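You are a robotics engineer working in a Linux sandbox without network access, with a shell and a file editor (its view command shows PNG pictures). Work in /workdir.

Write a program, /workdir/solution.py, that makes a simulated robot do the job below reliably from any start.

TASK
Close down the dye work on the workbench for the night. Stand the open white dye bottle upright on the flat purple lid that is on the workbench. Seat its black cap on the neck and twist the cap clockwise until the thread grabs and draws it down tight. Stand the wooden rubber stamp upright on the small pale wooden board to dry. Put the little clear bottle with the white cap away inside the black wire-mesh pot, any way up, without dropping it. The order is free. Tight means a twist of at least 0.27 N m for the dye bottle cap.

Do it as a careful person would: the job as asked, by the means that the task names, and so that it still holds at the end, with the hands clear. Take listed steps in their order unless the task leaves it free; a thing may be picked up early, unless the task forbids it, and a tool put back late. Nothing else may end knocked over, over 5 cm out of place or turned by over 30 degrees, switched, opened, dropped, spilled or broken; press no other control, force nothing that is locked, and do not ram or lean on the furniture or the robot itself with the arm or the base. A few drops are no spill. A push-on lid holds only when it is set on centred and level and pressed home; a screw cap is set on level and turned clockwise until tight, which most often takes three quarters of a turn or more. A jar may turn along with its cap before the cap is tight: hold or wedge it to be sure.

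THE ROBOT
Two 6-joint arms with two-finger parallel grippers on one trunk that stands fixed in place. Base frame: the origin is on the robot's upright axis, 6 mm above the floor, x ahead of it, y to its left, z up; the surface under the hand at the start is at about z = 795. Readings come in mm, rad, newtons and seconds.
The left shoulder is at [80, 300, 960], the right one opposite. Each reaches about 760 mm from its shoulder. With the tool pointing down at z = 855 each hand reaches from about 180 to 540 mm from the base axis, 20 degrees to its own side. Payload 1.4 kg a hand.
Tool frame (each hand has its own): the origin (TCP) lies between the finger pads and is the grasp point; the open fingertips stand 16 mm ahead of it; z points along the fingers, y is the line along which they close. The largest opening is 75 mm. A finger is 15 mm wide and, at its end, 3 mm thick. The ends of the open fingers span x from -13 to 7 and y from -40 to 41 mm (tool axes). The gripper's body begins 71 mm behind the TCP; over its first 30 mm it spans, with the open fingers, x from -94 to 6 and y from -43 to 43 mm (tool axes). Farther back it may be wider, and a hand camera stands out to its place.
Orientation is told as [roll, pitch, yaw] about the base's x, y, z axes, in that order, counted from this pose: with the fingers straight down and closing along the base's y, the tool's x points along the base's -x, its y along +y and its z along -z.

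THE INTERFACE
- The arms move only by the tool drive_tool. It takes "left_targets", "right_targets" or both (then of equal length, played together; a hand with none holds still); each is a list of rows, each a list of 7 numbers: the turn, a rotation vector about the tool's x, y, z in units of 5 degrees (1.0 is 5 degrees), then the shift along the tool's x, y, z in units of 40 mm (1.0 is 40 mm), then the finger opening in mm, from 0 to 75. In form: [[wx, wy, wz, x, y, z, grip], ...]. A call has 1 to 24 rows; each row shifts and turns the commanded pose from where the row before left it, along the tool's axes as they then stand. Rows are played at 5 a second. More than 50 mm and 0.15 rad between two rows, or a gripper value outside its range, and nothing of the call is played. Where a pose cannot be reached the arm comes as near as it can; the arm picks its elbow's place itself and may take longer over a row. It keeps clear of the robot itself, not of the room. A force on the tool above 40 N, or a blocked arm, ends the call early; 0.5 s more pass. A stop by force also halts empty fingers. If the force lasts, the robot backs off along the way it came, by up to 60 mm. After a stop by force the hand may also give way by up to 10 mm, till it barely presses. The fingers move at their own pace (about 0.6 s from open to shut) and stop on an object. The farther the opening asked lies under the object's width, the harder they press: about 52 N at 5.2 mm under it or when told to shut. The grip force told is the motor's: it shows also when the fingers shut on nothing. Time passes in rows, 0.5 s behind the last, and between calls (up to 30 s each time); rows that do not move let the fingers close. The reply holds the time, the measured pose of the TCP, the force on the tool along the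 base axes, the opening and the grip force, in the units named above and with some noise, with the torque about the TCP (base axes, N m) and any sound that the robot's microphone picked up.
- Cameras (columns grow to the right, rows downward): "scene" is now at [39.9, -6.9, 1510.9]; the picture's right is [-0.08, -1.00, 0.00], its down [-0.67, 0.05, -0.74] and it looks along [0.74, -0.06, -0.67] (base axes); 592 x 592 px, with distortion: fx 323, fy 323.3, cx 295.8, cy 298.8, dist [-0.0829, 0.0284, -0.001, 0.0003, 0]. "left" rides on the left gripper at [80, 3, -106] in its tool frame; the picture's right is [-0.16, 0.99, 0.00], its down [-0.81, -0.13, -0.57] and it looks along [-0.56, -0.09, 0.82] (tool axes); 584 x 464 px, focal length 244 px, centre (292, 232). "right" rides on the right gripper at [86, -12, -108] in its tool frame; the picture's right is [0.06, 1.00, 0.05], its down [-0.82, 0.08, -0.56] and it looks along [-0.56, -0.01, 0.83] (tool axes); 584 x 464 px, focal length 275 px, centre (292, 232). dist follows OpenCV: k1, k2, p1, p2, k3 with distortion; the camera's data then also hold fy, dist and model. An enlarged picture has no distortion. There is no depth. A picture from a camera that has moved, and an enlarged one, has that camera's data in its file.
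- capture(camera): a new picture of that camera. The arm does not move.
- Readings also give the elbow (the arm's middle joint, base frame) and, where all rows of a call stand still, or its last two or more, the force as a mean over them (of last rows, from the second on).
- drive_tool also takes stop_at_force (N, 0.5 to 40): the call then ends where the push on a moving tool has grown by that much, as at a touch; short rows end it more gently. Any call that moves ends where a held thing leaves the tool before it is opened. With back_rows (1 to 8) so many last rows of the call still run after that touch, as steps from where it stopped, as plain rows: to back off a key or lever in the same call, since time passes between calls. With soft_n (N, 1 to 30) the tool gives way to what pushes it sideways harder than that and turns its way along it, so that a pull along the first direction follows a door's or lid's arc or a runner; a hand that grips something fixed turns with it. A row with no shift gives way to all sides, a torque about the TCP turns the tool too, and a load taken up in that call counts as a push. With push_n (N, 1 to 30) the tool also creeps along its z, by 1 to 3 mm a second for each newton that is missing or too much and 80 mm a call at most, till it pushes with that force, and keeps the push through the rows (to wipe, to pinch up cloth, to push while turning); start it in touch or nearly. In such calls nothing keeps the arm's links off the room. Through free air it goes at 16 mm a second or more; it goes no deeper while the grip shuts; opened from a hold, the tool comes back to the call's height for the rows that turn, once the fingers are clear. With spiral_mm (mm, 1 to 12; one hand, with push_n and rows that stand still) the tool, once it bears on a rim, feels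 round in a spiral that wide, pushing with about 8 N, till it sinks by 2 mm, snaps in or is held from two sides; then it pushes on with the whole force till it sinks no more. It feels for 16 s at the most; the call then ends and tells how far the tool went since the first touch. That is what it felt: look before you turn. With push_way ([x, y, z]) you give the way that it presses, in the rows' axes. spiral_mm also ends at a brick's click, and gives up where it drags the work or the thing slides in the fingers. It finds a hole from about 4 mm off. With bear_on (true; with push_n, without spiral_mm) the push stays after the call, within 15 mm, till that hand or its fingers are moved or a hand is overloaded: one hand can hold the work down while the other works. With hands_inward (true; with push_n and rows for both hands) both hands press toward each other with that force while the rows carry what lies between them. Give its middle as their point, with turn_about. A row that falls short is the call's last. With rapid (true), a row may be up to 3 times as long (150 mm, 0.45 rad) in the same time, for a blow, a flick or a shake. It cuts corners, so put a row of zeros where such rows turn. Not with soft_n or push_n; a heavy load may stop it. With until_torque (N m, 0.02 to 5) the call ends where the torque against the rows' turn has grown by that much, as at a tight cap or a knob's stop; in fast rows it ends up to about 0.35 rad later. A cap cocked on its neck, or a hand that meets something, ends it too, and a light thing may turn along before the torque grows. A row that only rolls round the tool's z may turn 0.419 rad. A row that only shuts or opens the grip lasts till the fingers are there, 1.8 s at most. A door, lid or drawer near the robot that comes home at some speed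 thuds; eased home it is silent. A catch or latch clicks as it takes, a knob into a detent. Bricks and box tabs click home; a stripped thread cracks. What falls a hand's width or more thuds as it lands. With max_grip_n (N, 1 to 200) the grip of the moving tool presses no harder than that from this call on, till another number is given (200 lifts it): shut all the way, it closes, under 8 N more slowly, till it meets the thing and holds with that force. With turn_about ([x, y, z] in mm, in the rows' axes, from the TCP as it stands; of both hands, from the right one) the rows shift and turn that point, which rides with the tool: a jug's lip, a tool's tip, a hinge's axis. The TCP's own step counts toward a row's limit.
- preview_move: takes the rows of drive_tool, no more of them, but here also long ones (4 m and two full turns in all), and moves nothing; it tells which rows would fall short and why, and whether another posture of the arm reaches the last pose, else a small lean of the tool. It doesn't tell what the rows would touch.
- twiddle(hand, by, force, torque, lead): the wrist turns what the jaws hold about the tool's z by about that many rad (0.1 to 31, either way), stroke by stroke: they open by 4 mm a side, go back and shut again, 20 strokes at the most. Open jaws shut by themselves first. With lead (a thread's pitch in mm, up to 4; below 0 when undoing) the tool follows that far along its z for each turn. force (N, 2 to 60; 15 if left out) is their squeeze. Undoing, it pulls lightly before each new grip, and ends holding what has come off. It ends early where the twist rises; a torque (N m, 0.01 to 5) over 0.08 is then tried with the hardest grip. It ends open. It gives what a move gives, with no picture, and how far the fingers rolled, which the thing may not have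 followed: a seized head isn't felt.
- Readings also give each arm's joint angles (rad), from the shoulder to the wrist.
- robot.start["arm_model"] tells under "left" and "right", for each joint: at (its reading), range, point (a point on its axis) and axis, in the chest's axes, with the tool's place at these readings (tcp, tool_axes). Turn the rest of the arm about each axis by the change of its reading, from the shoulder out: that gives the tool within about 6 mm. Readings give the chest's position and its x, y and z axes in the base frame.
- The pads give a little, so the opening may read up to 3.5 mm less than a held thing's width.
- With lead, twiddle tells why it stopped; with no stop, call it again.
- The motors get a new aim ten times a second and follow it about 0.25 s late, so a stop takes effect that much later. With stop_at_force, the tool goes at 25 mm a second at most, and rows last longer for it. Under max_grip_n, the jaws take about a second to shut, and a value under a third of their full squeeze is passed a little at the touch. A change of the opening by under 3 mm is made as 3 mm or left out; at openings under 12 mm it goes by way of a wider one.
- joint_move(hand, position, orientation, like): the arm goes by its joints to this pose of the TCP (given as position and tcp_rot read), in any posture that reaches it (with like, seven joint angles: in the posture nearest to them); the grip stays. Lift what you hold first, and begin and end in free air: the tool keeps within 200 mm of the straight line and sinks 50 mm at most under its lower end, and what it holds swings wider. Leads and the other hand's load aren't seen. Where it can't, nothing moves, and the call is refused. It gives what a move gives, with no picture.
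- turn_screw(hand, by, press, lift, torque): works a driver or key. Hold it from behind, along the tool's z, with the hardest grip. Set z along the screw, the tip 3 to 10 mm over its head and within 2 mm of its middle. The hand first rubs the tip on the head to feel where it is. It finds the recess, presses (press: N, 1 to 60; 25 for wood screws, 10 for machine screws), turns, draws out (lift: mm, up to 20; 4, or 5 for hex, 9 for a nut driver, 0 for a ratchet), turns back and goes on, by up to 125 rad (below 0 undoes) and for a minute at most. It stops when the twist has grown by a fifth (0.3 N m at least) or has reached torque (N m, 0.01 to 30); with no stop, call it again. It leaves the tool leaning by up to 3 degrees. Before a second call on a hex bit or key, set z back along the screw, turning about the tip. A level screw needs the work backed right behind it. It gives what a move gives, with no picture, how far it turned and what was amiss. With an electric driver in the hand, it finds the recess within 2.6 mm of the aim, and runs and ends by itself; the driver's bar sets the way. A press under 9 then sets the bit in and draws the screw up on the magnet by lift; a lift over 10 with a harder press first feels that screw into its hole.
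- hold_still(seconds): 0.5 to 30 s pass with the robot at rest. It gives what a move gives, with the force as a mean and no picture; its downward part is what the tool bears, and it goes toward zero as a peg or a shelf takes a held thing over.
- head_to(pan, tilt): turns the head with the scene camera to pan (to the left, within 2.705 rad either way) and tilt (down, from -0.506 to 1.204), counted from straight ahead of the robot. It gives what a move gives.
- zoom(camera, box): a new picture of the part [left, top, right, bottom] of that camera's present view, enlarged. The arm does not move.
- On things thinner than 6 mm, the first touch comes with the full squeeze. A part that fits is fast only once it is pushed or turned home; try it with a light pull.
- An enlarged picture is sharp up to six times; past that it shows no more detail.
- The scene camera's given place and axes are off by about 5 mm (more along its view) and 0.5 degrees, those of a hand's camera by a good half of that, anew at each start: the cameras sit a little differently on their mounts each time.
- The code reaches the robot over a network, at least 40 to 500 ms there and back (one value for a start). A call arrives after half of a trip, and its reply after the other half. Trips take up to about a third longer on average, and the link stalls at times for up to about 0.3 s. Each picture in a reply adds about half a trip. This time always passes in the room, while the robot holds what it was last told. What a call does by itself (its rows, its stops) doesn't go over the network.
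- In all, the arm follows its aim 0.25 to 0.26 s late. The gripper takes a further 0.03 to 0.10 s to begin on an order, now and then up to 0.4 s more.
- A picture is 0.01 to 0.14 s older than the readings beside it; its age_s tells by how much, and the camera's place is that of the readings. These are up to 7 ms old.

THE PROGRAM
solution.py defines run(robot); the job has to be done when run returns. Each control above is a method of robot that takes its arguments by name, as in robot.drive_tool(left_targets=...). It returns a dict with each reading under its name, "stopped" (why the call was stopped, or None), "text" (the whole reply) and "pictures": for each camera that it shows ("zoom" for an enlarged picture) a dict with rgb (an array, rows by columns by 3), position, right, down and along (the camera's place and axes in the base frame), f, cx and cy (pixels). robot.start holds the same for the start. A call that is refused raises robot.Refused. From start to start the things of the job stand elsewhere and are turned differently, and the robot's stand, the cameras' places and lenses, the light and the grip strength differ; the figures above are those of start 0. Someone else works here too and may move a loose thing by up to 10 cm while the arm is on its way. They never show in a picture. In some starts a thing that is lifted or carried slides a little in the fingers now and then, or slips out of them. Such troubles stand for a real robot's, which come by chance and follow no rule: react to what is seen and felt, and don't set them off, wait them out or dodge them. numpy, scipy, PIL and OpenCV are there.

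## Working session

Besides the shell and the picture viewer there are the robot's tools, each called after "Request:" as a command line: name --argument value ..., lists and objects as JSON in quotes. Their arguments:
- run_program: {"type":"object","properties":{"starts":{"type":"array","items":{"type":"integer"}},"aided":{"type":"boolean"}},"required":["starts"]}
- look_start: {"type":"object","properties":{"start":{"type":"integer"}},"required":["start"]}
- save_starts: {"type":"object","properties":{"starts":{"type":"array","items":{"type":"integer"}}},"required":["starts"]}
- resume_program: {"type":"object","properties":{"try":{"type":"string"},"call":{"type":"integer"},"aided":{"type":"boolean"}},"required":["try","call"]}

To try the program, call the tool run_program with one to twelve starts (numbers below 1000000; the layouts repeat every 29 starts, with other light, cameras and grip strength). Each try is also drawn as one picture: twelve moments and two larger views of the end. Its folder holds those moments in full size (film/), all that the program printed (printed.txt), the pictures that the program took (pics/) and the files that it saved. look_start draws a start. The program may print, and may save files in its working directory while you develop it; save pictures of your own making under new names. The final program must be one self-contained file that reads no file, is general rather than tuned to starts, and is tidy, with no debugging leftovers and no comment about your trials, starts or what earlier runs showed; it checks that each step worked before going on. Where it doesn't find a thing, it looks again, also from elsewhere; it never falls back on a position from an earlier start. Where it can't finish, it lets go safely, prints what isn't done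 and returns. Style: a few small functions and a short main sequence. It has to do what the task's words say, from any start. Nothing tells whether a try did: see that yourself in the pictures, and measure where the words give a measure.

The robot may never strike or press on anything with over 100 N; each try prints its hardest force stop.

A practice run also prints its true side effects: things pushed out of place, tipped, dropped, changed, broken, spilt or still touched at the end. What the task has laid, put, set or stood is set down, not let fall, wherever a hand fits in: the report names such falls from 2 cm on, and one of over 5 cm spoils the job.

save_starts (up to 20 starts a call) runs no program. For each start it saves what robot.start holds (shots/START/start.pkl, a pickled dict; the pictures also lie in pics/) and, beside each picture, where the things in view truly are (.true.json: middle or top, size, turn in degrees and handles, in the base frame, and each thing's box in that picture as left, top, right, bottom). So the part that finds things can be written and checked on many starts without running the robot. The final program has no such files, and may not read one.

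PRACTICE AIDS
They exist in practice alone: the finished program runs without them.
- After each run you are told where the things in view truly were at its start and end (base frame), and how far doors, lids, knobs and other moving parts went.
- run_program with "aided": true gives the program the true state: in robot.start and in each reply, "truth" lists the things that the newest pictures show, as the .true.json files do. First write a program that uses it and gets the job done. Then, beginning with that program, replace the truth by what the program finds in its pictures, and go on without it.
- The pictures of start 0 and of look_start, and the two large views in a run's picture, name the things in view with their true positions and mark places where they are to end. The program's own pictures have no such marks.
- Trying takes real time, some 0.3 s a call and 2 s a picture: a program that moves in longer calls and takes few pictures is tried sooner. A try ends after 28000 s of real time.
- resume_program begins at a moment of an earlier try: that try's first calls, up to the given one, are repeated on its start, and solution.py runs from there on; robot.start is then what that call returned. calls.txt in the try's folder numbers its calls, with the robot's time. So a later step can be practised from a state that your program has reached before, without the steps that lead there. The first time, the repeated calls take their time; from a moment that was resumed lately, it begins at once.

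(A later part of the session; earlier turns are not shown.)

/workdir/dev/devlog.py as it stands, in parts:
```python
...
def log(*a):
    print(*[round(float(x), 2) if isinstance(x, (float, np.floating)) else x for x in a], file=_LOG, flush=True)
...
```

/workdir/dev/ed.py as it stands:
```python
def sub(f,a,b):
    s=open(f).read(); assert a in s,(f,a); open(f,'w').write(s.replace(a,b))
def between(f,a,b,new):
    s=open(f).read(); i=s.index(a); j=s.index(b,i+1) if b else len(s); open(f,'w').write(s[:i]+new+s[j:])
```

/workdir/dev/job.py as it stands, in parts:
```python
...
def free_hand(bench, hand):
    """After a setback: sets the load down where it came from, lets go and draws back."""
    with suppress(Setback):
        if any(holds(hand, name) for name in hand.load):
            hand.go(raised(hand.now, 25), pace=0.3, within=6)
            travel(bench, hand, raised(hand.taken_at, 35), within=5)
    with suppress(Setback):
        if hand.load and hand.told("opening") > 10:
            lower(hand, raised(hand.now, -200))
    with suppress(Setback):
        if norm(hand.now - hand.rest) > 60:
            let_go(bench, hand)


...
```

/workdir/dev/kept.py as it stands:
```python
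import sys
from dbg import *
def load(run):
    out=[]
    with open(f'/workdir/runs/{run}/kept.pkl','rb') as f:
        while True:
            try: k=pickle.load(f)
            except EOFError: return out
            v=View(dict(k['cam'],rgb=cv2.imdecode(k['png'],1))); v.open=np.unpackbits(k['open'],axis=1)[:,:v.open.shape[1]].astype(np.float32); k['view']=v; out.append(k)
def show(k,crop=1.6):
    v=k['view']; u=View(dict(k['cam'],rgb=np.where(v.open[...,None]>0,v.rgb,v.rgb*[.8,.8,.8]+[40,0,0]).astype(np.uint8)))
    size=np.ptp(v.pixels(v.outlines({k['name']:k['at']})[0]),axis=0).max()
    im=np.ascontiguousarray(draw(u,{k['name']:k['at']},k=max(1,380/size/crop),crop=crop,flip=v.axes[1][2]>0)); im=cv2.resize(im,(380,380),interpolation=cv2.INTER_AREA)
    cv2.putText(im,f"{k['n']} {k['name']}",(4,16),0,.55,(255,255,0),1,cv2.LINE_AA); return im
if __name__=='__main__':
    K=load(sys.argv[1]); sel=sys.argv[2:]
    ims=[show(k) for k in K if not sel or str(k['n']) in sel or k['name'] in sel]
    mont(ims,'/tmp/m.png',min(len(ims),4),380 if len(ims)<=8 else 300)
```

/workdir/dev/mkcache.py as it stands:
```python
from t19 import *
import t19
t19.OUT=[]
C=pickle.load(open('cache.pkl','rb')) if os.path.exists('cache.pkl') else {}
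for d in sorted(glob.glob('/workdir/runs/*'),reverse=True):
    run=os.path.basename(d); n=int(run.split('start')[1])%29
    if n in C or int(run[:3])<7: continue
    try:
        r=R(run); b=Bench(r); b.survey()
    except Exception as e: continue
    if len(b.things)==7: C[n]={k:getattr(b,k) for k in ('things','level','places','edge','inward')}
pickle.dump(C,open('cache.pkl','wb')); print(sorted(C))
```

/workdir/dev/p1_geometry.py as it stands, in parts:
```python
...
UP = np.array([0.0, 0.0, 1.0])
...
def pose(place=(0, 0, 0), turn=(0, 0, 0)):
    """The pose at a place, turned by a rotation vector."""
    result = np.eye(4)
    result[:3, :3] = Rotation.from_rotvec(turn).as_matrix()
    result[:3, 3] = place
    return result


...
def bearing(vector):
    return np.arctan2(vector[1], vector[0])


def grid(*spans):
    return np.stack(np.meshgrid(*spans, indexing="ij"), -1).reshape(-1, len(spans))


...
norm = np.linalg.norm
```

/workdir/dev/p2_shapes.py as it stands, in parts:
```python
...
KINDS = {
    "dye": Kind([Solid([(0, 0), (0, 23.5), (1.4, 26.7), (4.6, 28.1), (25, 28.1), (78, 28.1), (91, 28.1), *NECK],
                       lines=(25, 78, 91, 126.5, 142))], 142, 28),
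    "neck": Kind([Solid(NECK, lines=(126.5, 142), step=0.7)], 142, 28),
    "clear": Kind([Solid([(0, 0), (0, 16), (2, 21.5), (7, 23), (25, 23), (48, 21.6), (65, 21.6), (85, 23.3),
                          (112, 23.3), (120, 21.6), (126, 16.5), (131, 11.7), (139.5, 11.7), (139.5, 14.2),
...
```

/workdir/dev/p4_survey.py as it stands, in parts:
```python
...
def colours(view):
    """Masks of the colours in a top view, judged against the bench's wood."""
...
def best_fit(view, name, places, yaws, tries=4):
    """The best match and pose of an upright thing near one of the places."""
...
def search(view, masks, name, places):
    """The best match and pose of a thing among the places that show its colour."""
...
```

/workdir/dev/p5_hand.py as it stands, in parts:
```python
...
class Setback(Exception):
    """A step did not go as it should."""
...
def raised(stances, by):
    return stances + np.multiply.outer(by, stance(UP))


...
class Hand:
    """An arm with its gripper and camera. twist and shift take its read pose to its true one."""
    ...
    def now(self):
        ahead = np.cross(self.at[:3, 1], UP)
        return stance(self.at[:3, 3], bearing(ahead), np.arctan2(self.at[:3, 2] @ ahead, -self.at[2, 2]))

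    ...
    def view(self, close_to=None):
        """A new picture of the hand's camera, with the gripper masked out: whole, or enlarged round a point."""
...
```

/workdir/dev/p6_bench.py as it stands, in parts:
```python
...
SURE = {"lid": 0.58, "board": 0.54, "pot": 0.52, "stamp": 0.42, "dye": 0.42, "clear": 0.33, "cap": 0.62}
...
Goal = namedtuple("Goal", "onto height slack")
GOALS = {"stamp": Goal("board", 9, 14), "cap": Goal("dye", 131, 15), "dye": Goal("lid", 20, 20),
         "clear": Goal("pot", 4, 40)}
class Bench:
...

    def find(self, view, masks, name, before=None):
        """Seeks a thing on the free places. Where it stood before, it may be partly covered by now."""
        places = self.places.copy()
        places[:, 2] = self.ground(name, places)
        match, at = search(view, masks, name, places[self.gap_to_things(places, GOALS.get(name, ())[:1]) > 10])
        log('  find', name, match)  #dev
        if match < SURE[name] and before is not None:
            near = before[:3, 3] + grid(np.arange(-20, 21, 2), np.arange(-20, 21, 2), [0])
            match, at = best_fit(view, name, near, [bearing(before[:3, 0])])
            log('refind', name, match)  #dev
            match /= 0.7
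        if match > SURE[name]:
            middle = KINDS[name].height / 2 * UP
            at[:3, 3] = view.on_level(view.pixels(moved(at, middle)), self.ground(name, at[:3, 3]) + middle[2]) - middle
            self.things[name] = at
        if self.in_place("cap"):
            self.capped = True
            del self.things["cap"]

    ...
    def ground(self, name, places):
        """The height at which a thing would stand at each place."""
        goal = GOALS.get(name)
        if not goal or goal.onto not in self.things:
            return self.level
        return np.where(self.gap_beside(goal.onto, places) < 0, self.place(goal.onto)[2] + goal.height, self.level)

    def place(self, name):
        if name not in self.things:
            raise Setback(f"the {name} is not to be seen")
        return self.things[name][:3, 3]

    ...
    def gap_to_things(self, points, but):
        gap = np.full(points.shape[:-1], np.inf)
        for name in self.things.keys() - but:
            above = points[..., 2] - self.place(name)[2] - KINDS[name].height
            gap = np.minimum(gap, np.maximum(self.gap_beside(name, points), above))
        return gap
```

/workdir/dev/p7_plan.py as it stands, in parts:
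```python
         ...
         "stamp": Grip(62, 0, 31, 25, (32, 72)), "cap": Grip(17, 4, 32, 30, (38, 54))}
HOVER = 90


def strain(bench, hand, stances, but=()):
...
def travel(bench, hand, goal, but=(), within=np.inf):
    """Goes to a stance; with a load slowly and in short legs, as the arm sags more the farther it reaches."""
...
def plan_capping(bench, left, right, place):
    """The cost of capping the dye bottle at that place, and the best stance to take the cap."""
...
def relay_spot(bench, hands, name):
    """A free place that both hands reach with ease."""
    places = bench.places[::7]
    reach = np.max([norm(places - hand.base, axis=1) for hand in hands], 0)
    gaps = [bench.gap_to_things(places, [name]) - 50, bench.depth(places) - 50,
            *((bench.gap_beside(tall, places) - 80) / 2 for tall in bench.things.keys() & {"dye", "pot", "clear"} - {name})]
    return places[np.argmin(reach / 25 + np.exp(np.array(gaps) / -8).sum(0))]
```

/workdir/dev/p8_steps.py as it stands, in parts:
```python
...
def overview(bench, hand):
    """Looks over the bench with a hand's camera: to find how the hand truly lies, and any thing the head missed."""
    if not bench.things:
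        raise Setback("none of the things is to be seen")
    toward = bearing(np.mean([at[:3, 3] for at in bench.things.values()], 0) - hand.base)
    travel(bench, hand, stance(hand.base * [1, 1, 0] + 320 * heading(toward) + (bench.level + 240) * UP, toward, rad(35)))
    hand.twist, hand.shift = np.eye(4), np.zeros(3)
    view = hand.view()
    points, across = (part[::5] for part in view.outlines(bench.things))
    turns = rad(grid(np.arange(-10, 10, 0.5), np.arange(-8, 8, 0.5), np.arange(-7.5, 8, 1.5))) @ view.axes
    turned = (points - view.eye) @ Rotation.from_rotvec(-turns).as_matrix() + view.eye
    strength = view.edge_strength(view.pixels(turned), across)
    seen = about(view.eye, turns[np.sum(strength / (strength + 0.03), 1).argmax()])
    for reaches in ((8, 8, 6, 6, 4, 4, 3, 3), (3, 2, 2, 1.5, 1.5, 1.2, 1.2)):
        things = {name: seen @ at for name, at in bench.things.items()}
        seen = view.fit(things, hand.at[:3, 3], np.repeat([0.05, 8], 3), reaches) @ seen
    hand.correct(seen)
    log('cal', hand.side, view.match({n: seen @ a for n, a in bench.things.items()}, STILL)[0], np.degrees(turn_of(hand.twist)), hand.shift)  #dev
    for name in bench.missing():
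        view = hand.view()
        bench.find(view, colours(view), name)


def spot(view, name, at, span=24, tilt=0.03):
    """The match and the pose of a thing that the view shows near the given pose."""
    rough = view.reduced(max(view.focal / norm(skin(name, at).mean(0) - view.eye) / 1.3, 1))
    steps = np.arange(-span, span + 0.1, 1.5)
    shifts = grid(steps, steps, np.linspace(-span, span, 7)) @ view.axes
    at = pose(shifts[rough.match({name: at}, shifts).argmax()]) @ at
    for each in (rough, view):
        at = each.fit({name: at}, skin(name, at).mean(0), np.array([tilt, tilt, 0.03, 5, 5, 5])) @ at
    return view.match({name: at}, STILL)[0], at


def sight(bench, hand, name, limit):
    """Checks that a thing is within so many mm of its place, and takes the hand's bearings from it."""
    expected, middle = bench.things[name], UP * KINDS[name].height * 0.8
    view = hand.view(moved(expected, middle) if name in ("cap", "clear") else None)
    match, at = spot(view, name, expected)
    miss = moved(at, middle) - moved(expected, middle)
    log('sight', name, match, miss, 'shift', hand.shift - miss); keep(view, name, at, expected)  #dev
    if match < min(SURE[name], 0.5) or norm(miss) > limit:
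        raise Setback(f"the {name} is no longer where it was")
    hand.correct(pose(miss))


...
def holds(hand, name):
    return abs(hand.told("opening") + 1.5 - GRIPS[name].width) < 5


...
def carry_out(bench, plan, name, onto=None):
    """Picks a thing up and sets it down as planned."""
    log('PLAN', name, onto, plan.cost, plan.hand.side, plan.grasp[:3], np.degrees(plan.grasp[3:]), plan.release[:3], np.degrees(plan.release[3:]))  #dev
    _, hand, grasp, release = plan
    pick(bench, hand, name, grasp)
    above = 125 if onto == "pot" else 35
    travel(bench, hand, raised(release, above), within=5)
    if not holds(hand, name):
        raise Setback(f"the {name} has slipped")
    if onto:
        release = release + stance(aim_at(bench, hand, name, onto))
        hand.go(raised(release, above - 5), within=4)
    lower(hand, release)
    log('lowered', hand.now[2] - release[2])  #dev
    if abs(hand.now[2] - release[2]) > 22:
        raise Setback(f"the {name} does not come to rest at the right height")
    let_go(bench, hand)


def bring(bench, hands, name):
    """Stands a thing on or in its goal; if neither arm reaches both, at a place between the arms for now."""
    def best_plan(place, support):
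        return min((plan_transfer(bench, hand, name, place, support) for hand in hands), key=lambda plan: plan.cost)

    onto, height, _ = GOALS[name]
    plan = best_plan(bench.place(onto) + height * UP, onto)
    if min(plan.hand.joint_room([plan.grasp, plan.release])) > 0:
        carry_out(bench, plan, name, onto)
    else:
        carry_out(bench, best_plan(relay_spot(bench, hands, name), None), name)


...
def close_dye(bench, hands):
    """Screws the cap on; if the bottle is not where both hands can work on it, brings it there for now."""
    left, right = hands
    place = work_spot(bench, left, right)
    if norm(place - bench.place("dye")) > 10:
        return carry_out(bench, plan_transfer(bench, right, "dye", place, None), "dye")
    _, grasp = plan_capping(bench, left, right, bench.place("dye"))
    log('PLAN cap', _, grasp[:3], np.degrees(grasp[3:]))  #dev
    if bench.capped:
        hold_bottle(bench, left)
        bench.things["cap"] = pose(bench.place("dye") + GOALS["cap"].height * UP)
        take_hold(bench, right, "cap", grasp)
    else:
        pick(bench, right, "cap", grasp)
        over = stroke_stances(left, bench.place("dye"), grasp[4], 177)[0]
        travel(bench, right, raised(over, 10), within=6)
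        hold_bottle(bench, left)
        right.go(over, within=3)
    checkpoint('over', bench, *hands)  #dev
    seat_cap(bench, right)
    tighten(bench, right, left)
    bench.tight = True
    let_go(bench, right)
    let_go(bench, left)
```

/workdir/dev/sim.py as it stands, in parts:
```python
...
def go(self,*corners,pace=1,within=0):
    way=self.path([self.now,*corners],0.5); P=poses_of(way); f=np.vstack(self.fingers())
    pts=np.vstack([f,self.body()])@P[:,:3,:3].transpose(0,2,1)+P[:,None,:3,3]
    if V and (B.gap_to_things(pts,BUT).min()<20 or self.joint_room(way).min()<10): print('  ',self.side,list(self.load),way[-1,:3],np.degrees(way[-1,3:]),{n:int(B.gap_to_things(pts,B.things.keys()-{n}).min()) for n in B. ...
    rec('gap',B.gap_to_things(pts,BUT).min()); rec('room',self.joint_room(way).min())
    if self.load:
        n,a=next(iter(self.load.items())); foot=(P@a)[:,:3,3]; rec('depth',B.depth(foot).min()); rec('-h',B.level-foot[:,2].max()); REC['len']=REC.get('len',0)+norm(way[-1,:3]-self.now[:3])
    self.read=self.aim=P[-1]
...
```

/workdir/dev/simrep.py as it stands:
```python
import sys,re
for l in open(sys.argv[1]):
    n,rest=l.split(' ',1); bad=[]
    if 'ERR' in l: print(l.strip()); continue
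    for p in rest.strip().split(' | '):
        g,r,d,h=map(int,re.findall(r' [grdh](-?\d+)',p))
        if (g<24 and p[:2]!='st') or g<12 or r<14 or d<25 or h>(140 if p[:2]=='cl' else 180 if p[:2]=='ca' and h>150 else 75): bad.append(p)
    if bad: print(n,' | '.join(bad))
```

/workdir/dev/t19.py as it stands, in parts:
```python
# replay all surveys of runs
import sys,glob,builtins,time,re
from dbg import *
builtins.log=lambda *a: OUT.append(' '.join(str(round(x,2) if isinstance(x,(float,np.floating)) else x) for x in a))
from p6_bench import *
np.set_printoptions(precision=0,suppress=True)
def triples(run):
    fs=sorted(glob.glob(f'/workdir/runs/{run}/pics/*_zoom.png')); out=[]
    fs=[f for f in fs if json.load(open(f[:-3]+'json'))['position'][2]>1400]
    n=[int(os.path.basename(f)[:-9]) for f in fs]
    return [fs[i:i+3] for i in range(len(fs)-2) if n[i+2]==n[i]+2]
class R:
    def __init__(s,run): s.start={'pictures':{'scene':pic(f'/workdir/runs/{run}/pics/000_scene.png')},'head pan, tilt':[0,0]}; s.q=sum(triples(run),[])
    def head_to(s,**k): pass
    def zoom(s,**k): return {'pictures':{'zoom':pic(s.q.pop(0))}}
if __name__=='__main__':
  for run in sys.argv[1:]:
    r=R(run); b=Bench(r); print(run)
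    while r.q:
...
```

```bash
cd /workdir; awk '/CHECKPOINT clear1/,/CHECKPOINT clear4/' runs/023_start38/log.txt | grep -E "^(PLAN|SETB|travel|survey|displ|lowered|CHECK)|out of|stopped|heard|clear\[|pot\[" | sed 's/  */ /g; s/\[ /[/g; s/,//g; s/T \[[^]]*\]//; s/hand out of reach approached as far as the arm can//' | cut -c1-200 | head -50; dev/lg 023_start40 "^(cal|PLAN stamp|sight stamp|SETB)" 150
```

```text
CHECKPOINT clear1 234
PLAN clear pot 3468492.81 left [669.8 312.4 943.9] [1.2 74. ] [538.1 -255.7 947.9] [-49.3 74. ]
travel left 4.41 [228. 93. 969.] [360. 306. 969.] [583. 311. 969.]
travel left 7370303.78 [578. 201. 994.] [393. -113. 977.] [538. -256. 1073.]
 #251 t421.0 l n7 [524.9 -231.3 1069.6] [-8.6 -73.6 -37.7] F [-1. 1. 0.7]  g 27.8 16.3 ['left : row 5 (row 5: the arm is stretched; short by 19.0 mm and 0.035 rad)']
SETBACK the left arm was stopped: out of reach
 #252 capture left clear[522 -234 994] y-150.0 t0 pot[543 -261 858] y-127.0 t0
 #255 t422.9 l n5 [524.2 -230.4 1068.9] [-8.3 -73.2 -38. ] F [-1.2 0.2 0.6]  g 27.8 16.8 ['left : row 2 (row 2: the arm is stretched; short by 6.0 mm and 0.0 rad)']
 #263 t433.2 l n4 [527.3 -234.3 1057.6] [-9.4 -75.4 -37. ] F [3.9 -4.8 2.2]  g 59.8 0.1 {'max_grip_n': 200} ['heard: thud thud']
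travel left 3.0 [234. 93. 965.]
 #267 zoom scene clear[692 -446 832] y-142.0 t89
survey True lid[654.9 32.2 0. ] board[679.5 198. 0. ] pot[541.1 -259.6 0. ] stamp[683.8 200.3 9. ] dye[659.1 34.2 20. ]
CHECKPOINT clear2 269
travel left 2.2 [352. 170. 1039.]
travel left 2.2 [234. 93. 965.]
travel right 2.2 [353. -172. 1039.]
travel right 2.4 [234. -93. 965.]
PLAN clear None 10686474581524.46 right [975.9 -327.2 943.9] [-1.7 53. ] [539.1 2.2 943.9] [32.2 53. ]
travel right 32679227185057.14 [296. -235. 998.] [431. -307. 826.] [904. -325. 998.]
 #280 t467.6 r n8 [756.7 -325.1 948.8] [1.7 -59.5 -10.6] F [-7.5 0. -0.9]  g 59.6 0.1 ['right : row 3 (row 3: the arm is stretched; short by 22.0 mm and 0.017 rad)']
SETBACK the right arm was stopped: out of reach
 #281 capture left pot[743 -331 858] y-158.0 t0
travel right 5.4 [234. -93. 965.]
survey True lid[654.9 32.3 0. ] board[679.5 198. 0. ] pot[740.1 -330.1 0. ] stamp[683.8 200.2 9. ] dye[659.1 34.3 20. ]
CHECKPOINT clear3 291
travel left 2.2 [353. 172. 1039.]
travel left 2.2 [234. 93. 965.]
travel right 2.0 [343. -151. 1039.]
travel right 2.0 [234. -93. 965.]
PLAN clear None 20.21 left [717.8 80.6 943.9] [-48.5 74. ] [539.1 2.2 943.9] [-31.9 74. ]
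travel left 4.32 [660. 145. 969.]
SETBACK the clear is no longer where it was
travel left 4.0 [234. 93. 965.]
survey True lid[655. 32.1 0. ] board[679.5 198. 0. ] pot[740.1 -330.1 0. ] stamp[683.8 200.3 9. ] dye[659.2 34.2 20. ]
CHECKPOINT clear4 314
cal left 0.61 [-0.7 -0.1 -0.3] [-9.5 -9.3 2.3]
cal right 0.66 [-0.2 -2.2 0.5] [-7.9 -3.9 10.1]
PLAN stamp board 1.11 left [544.4 200.4 862.4] [-47.6 56. ] [632.8 -26. 871.4] [-5.7 56. ]
sight stamp 0.58 [0.8 -6.8 -2.2] shift [-10.3 -2.5 4.5]
sight stamp 0.57 [0.7 -1.1 -0.6] shift [-10.9 -1.4 5.1]
PLAN stamp board 0.39 left [635. -29.9 871.4] [-41.9 56. ] [620.9 -25.4 871.4] [-18.1 56. ]
sight stamp 0.48 [4.2 -8. -0. ] shift [-14.8 -1.8 2.9]
sight stamp 0.5 [11.9 -17.6 0.4] shift [-26.7 15.8 2.5]
SETBACK the stamp is no longer where it was
```

View /workdir/runs/023_start38/film.png

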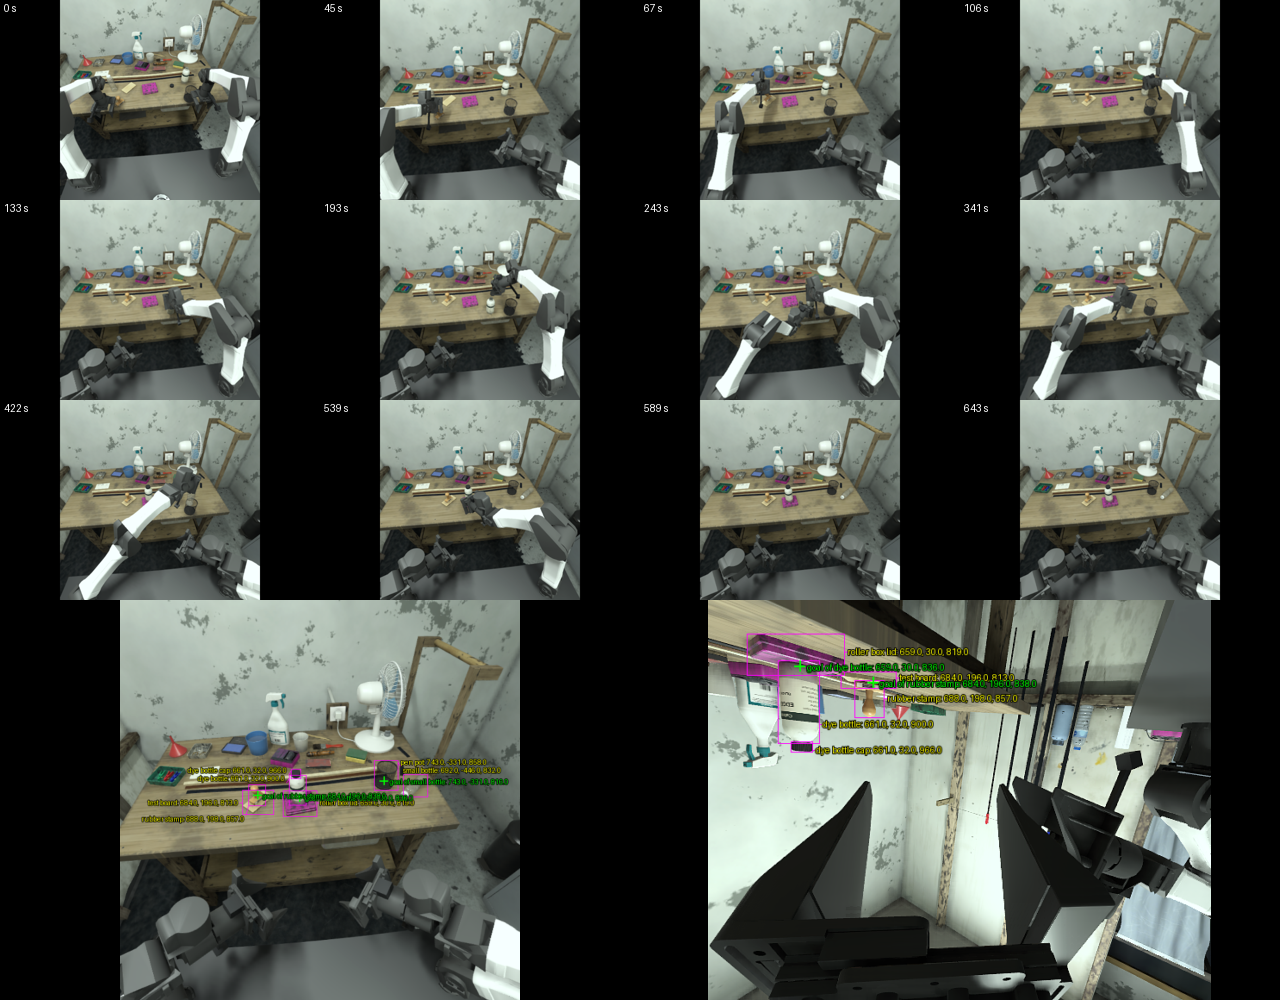

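```bash
cd /workdir/dev; cat > t21.py <<'E'
# true and false matches of search in hand overviews
from t19 import *
import t19, collections
t19.OUT=[]
import p8_steps as S
S.travel=lambda *a,**k:None
np.set_printoptions(precision=2)
res=collections.defaultdict(lambda:([],[]))
for run in sys.argv[1:]:
    n,start,objs=None,None,None
    cp=min(glob.glob(f'../runs/{run}/cp_stamp1.pkl')); n,start,objs=pickle.load(open(cp,'rb'))
    b=object.__new__(Bench); b.__dict__.update(objs[0][1])
    for side in ('left','right'):
        f=sorted(glob.glob(f'../runs/{run}/pics/*_{side}.png'))[1]
        class Rb:
            def capture(s,camera): return {'pictures':{side:pic(f)}}
        r=Rb(); r.start=start; h=Hand(r,side); S.overview(b,h); v=h.view(); m=colours(v)
        P=b.places[(np.hypot(b.places[:,0]-60,np.abs(b.places[:,1])-300)<760)]
        for name in SURE:
            d=norm(P-b.place(name),axis=1); free=b.gap_to_things(P,[name])>10
            t,at=search(v,m,name,P[d<30]); fa,_=search(v,m,name,P[(d>70)&free])
            res[name][0].append(t if at is not None and norm((at[:3,3]-b.place(name))[:2])<20 else 0); res[name][1].append(fa)
for n,(t,f) in res.items(): print(n,(np.array(t)*100).astype(int).reshape(-1,2).max(1),'false',np.sort((np.array(f)*100).astype(int))[::-1][:5])
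E
python3 t21.py 023_start34 023_start35 023_start37 023_start38 023_start39 023_start40 023_start41 023_start54 021_start3 021_start4; python3 kept.py 023_start40 stamp board; lg() { ./lg "$@"; }; ./lg 023_start40 "board [01]|^survey" 150 | head -9
```

```text
lid [81 83 81 81 83 78 72 84 75 81] false [0 0 0 0 0]
board [76 74 72 72 71 74 74 78 77 75] false [70 65 64 61 55]
pot [74  0  0 85  0  0  0  0 81 81] false [48 46 43 42 36]
stamp [63 60 60 65 65 65 63 64 73 65] false [42 41 41 41 40]
dye [65 66 53 59 61 62 58 19 59 66] false [49 46 37 36 36]
clear [50 44 41 47 42 47 45 48 45 46] false [36 35 34 33 33]
cap [85 85 81 80 88 82 83 75 84 84] false [57 55 54 53 53]
 find board 0.76
survey False lid[565.7 -144.4 0. ] board[632.8 -26. 0. ] pot[497.5 -439.9 0. ] stamp[544.4 200.4 0. ] dye[671.7 -383.6 0. ] clear[652.1 185.1 0. ] cap
PLAN stamp board 1.11 left [544.4 200.4 862.4] [-47.6 56. ] [632.8 -26. 871.4] [-5.7 56. ]
displ board 0.56 0.66 [2.8 0.4 0. ]
 find board 0.52
refind board 0.64
survey False lid[565.6 -144.4 0. ] board[633. -26.1 0. ] pot[497.4 -439.9 0. ] stamp[634.9 -29.8 9. ] dye[671.7 -383.6 0. ] clear[652.2 185.2 0. ] cap
 find board 0.52
refind board 0.64
```

View /tmp/m.png

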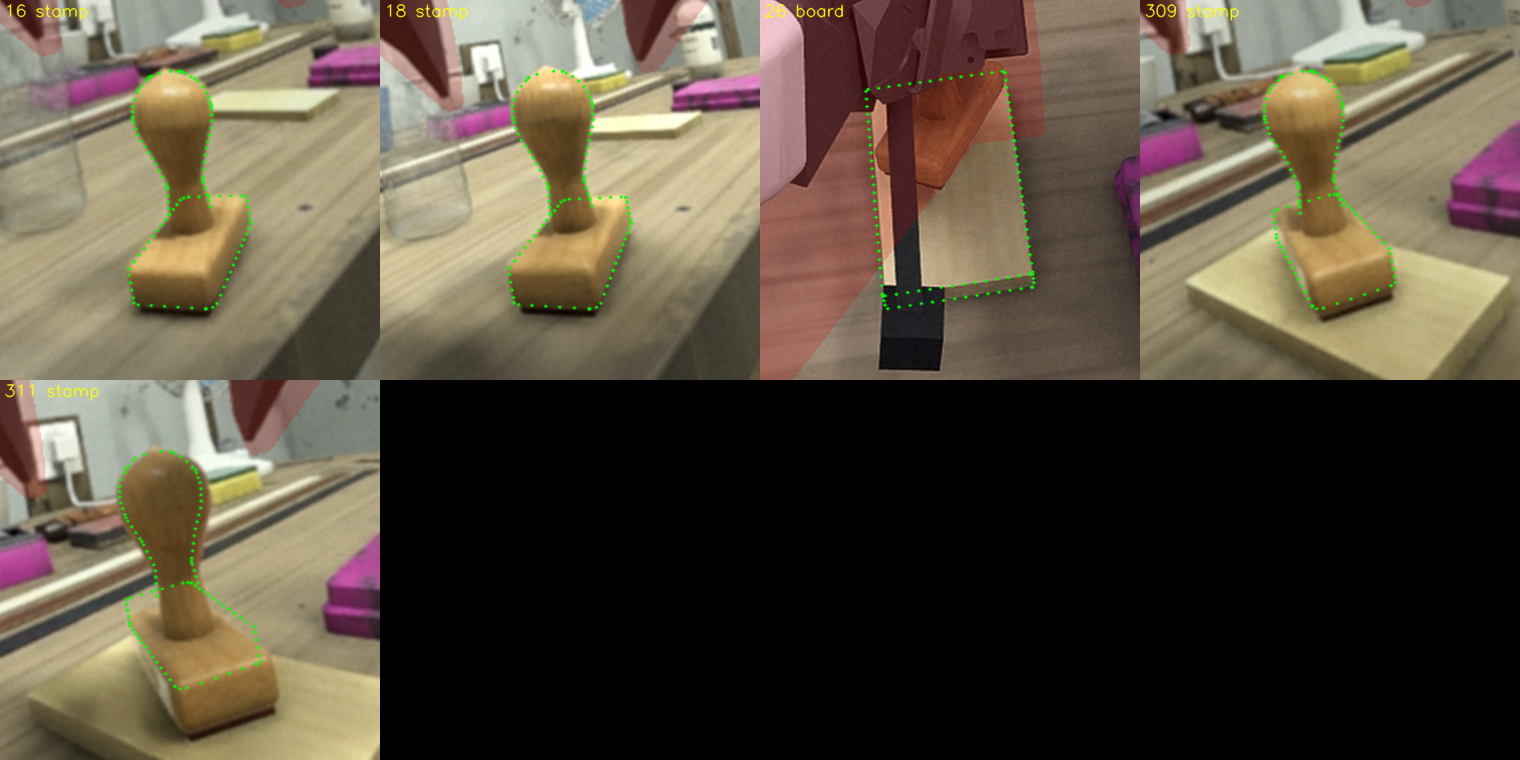

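```bash
cd /workdir/dev; python3 - <<'E'
from ed import *
between('p6_bench.py','    def find(self','            middle = KINDS','''    def find(self, view, masks, name, before=None, doubt=1.0):
        """Seeks a thing on the free places. Where it stood before, it may be partly covered by now."""
        places = self.places.copy()
        places[:, 2] = self.ground(name, places)
        match, at = search(view, masks, name, places[self.gap_to_things(places, GOALS.get(name, ())[:1]) > 10])
        log('  find', name, match)  #dev
        if before is not None:
            near = before[:3, 3] + grid(np.arange(-20, 21, 2), np.arange(-20, 21, 2), [0])
            again = best_fit(view, name, near, [bearing(before[:3, 0])])
            log('  refind', name, again[0])  #dev
            if again[0] > match - 0.03:
                (match, at), doubt = again, 0.75
        if match > doubt * SURE[name]:
''')
sub('p8_steps.py','bench.find(view, colours(view), name)','bench.find(view, colours(view), name, doubt=1.22)')
sub('p8_steps.py','''    at = pose(shifts[rough.match({name: at}, shifts).argmax()]) @ at
''','''    at = pose(shifts[np.argmax(rough.match({name: at}, shifts) - norm(shifts, axis=1) / 500)]) @ at
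''')
sub('p8_steps.py','''    match, at = spot(view, name, expected)
    miss''','''    match, at = spot(view, name, expected, 0.75 * limit)
    miss''')
sub('p8_steps.py','''    _, hand, grasp, release = plan
''','''    cost, hand, grasp, release = plan
    if cost > HOPELESS:
        raise Setback(f"no hand can move the {name} safely")
''')
sub('p7_plan.py','HOVER = 90\n','HOVER = 90\nAWKWARD, HOPELESS = 30, 500\n')
between('p8_steps.py','    plan = best_plan(bench.place(onto)','\n\n# ---','''    plan, relay = best_plan(bench.place(onto) + height * UP, onto), relay_spot(bench, hands, name)
    if plan.cost < AWKWARD or norm(relay - bench.place(name)) < 40:
        carry_out(bench, plan, name, onto)
    else:
        carry_out(bench, best_plan(relay, None), name)
''')
sub('p8_steps.py','''    _, grasp = plan_capping(bench, left, right, bench.place("dye"))
    log('PLAN cap', _,''','''    cost, grasp = plan_capping(bench, left, right, bench.place("dye"))
    if cost > HOPELESS:
        raise Setback("the hands can't get at the cap and the dye bottle safely")
    log('PLAN cap', cost,''')
sub('p6_bench.py','Goal("board", 9, 14)','Goal("board", 9, 16)')
between('job.py','    with suppress(Setback):\n        if any(holds','    with suppress(Setback):\n        if hand.load and','''    if any(holds(hand, name) for name in hand.load):
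        with suppress(Setback):
            hand.go(raised(hand.now, 25), pace=0.3, within=6)
        with suppress(Setback):
            travel(bench, hand, raised(hand.taken_at, 35), within=5)
''')
E
python3 mkcache.py; export OMP_NUM_THREADS=1; python3 sim.py stamp,cap,dye,clear 5 6 9 > /tmp/o1.txt & python3 sim.py stamp,cap,dye,clear 11 12 > /tmp/o2.txt; wait; cat /tmp/o2.txt >> /tmp/o1.txt; python3 simrep.py /tmp/o1.txt; python3 build.py job.py; ./lg 021_start27 "find|^survey" 200 | head -9
```

```text
[0, 1, 2, 3, 4, 5, 7, 8, 10, 13, 15, 25]
5 ca g38 r12 d56 h170
6 ERR 6
9 ERR 9
11 ERR 11
12 ERR 12
 find lid 0.8
 find board 0.76
 find pot 0.75
 find stamp 0.62
 find dye 0.74
 find clear 0.4
 find cap 0.9
survey lid[691.7 -94.4 0. ] board[693.2 39.8 0. ] pot[556.3 -365.2 0. ] stamp[560.6 162.6 0. ] dye[732.8 -343.2 0. ] clear[756.4 241.8 0. ] cap[627.8 -210.6 0. ]
 find lid 0.8
```

```bash
cd /workdir/dev; cat > mkcache.py <<'E'
import pickle,glob
C=pickle.load(open('cache.pkl','rb'))
for f in sorted(glob.glob('/workdir/runs/*/cp_stamp1.pkl')):
    d=pickle.load(open(f,'rb'))[2][0][1]; n=int(f.split('start')[1].split('/')[0])%29
    if len(d['things'])==7: C[n]={k:d[k] for k in ('things','level','places','edge','inward')}
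    else: print(f,list(d['things']))
pickle.dump(C,open('cache.pkl','wb')); print(sorted(C))
E
python3 mkcache.py; ls ../runs/023_start35/pics | head -12 | tr '\n' ' '; export OMP_NUM_THREADS=1; python3 sim.py stamp,cap,dye,clear 6 9 27 > /tmp/o1.txt & python3 sim.py stamp,cap,dye,clear 11 12 > /tmp/o2.txt; wait; cat /tmp/o2.txt >> /tmp/o1.txt; python3 simrep.py /tmp/o1.txt; du -sh ../runs; df -h /workdir | tail -1
```

```text
[0, 1, 2, 3, 4, 5, 6, 7, 8, 9, 10, 11, 12, 13, 15, 25, 27]
000_left.json 000_left.png 000_right.json 000_right.png 000_scene.json 000_scene.png 005_zoom.json 005_zoom.png 007_zoom.json 007_zoom.png 008_zoom.json 008_zoom.png 6 ca g21 r20 d42 h180
9 ca g34 r21 d56 h80 | ca g4 r4 d56 h180 | cl g48 r66 d46 h148
27 ca g23 r14 d56 h185
11 ca g12 r23 d42 h183 | cl g26 r22 d35 h210
12 ca g36 r19 d36 h186
1.9G	../runs
/dev/vda        252G  3.5G   78G   5% /
```

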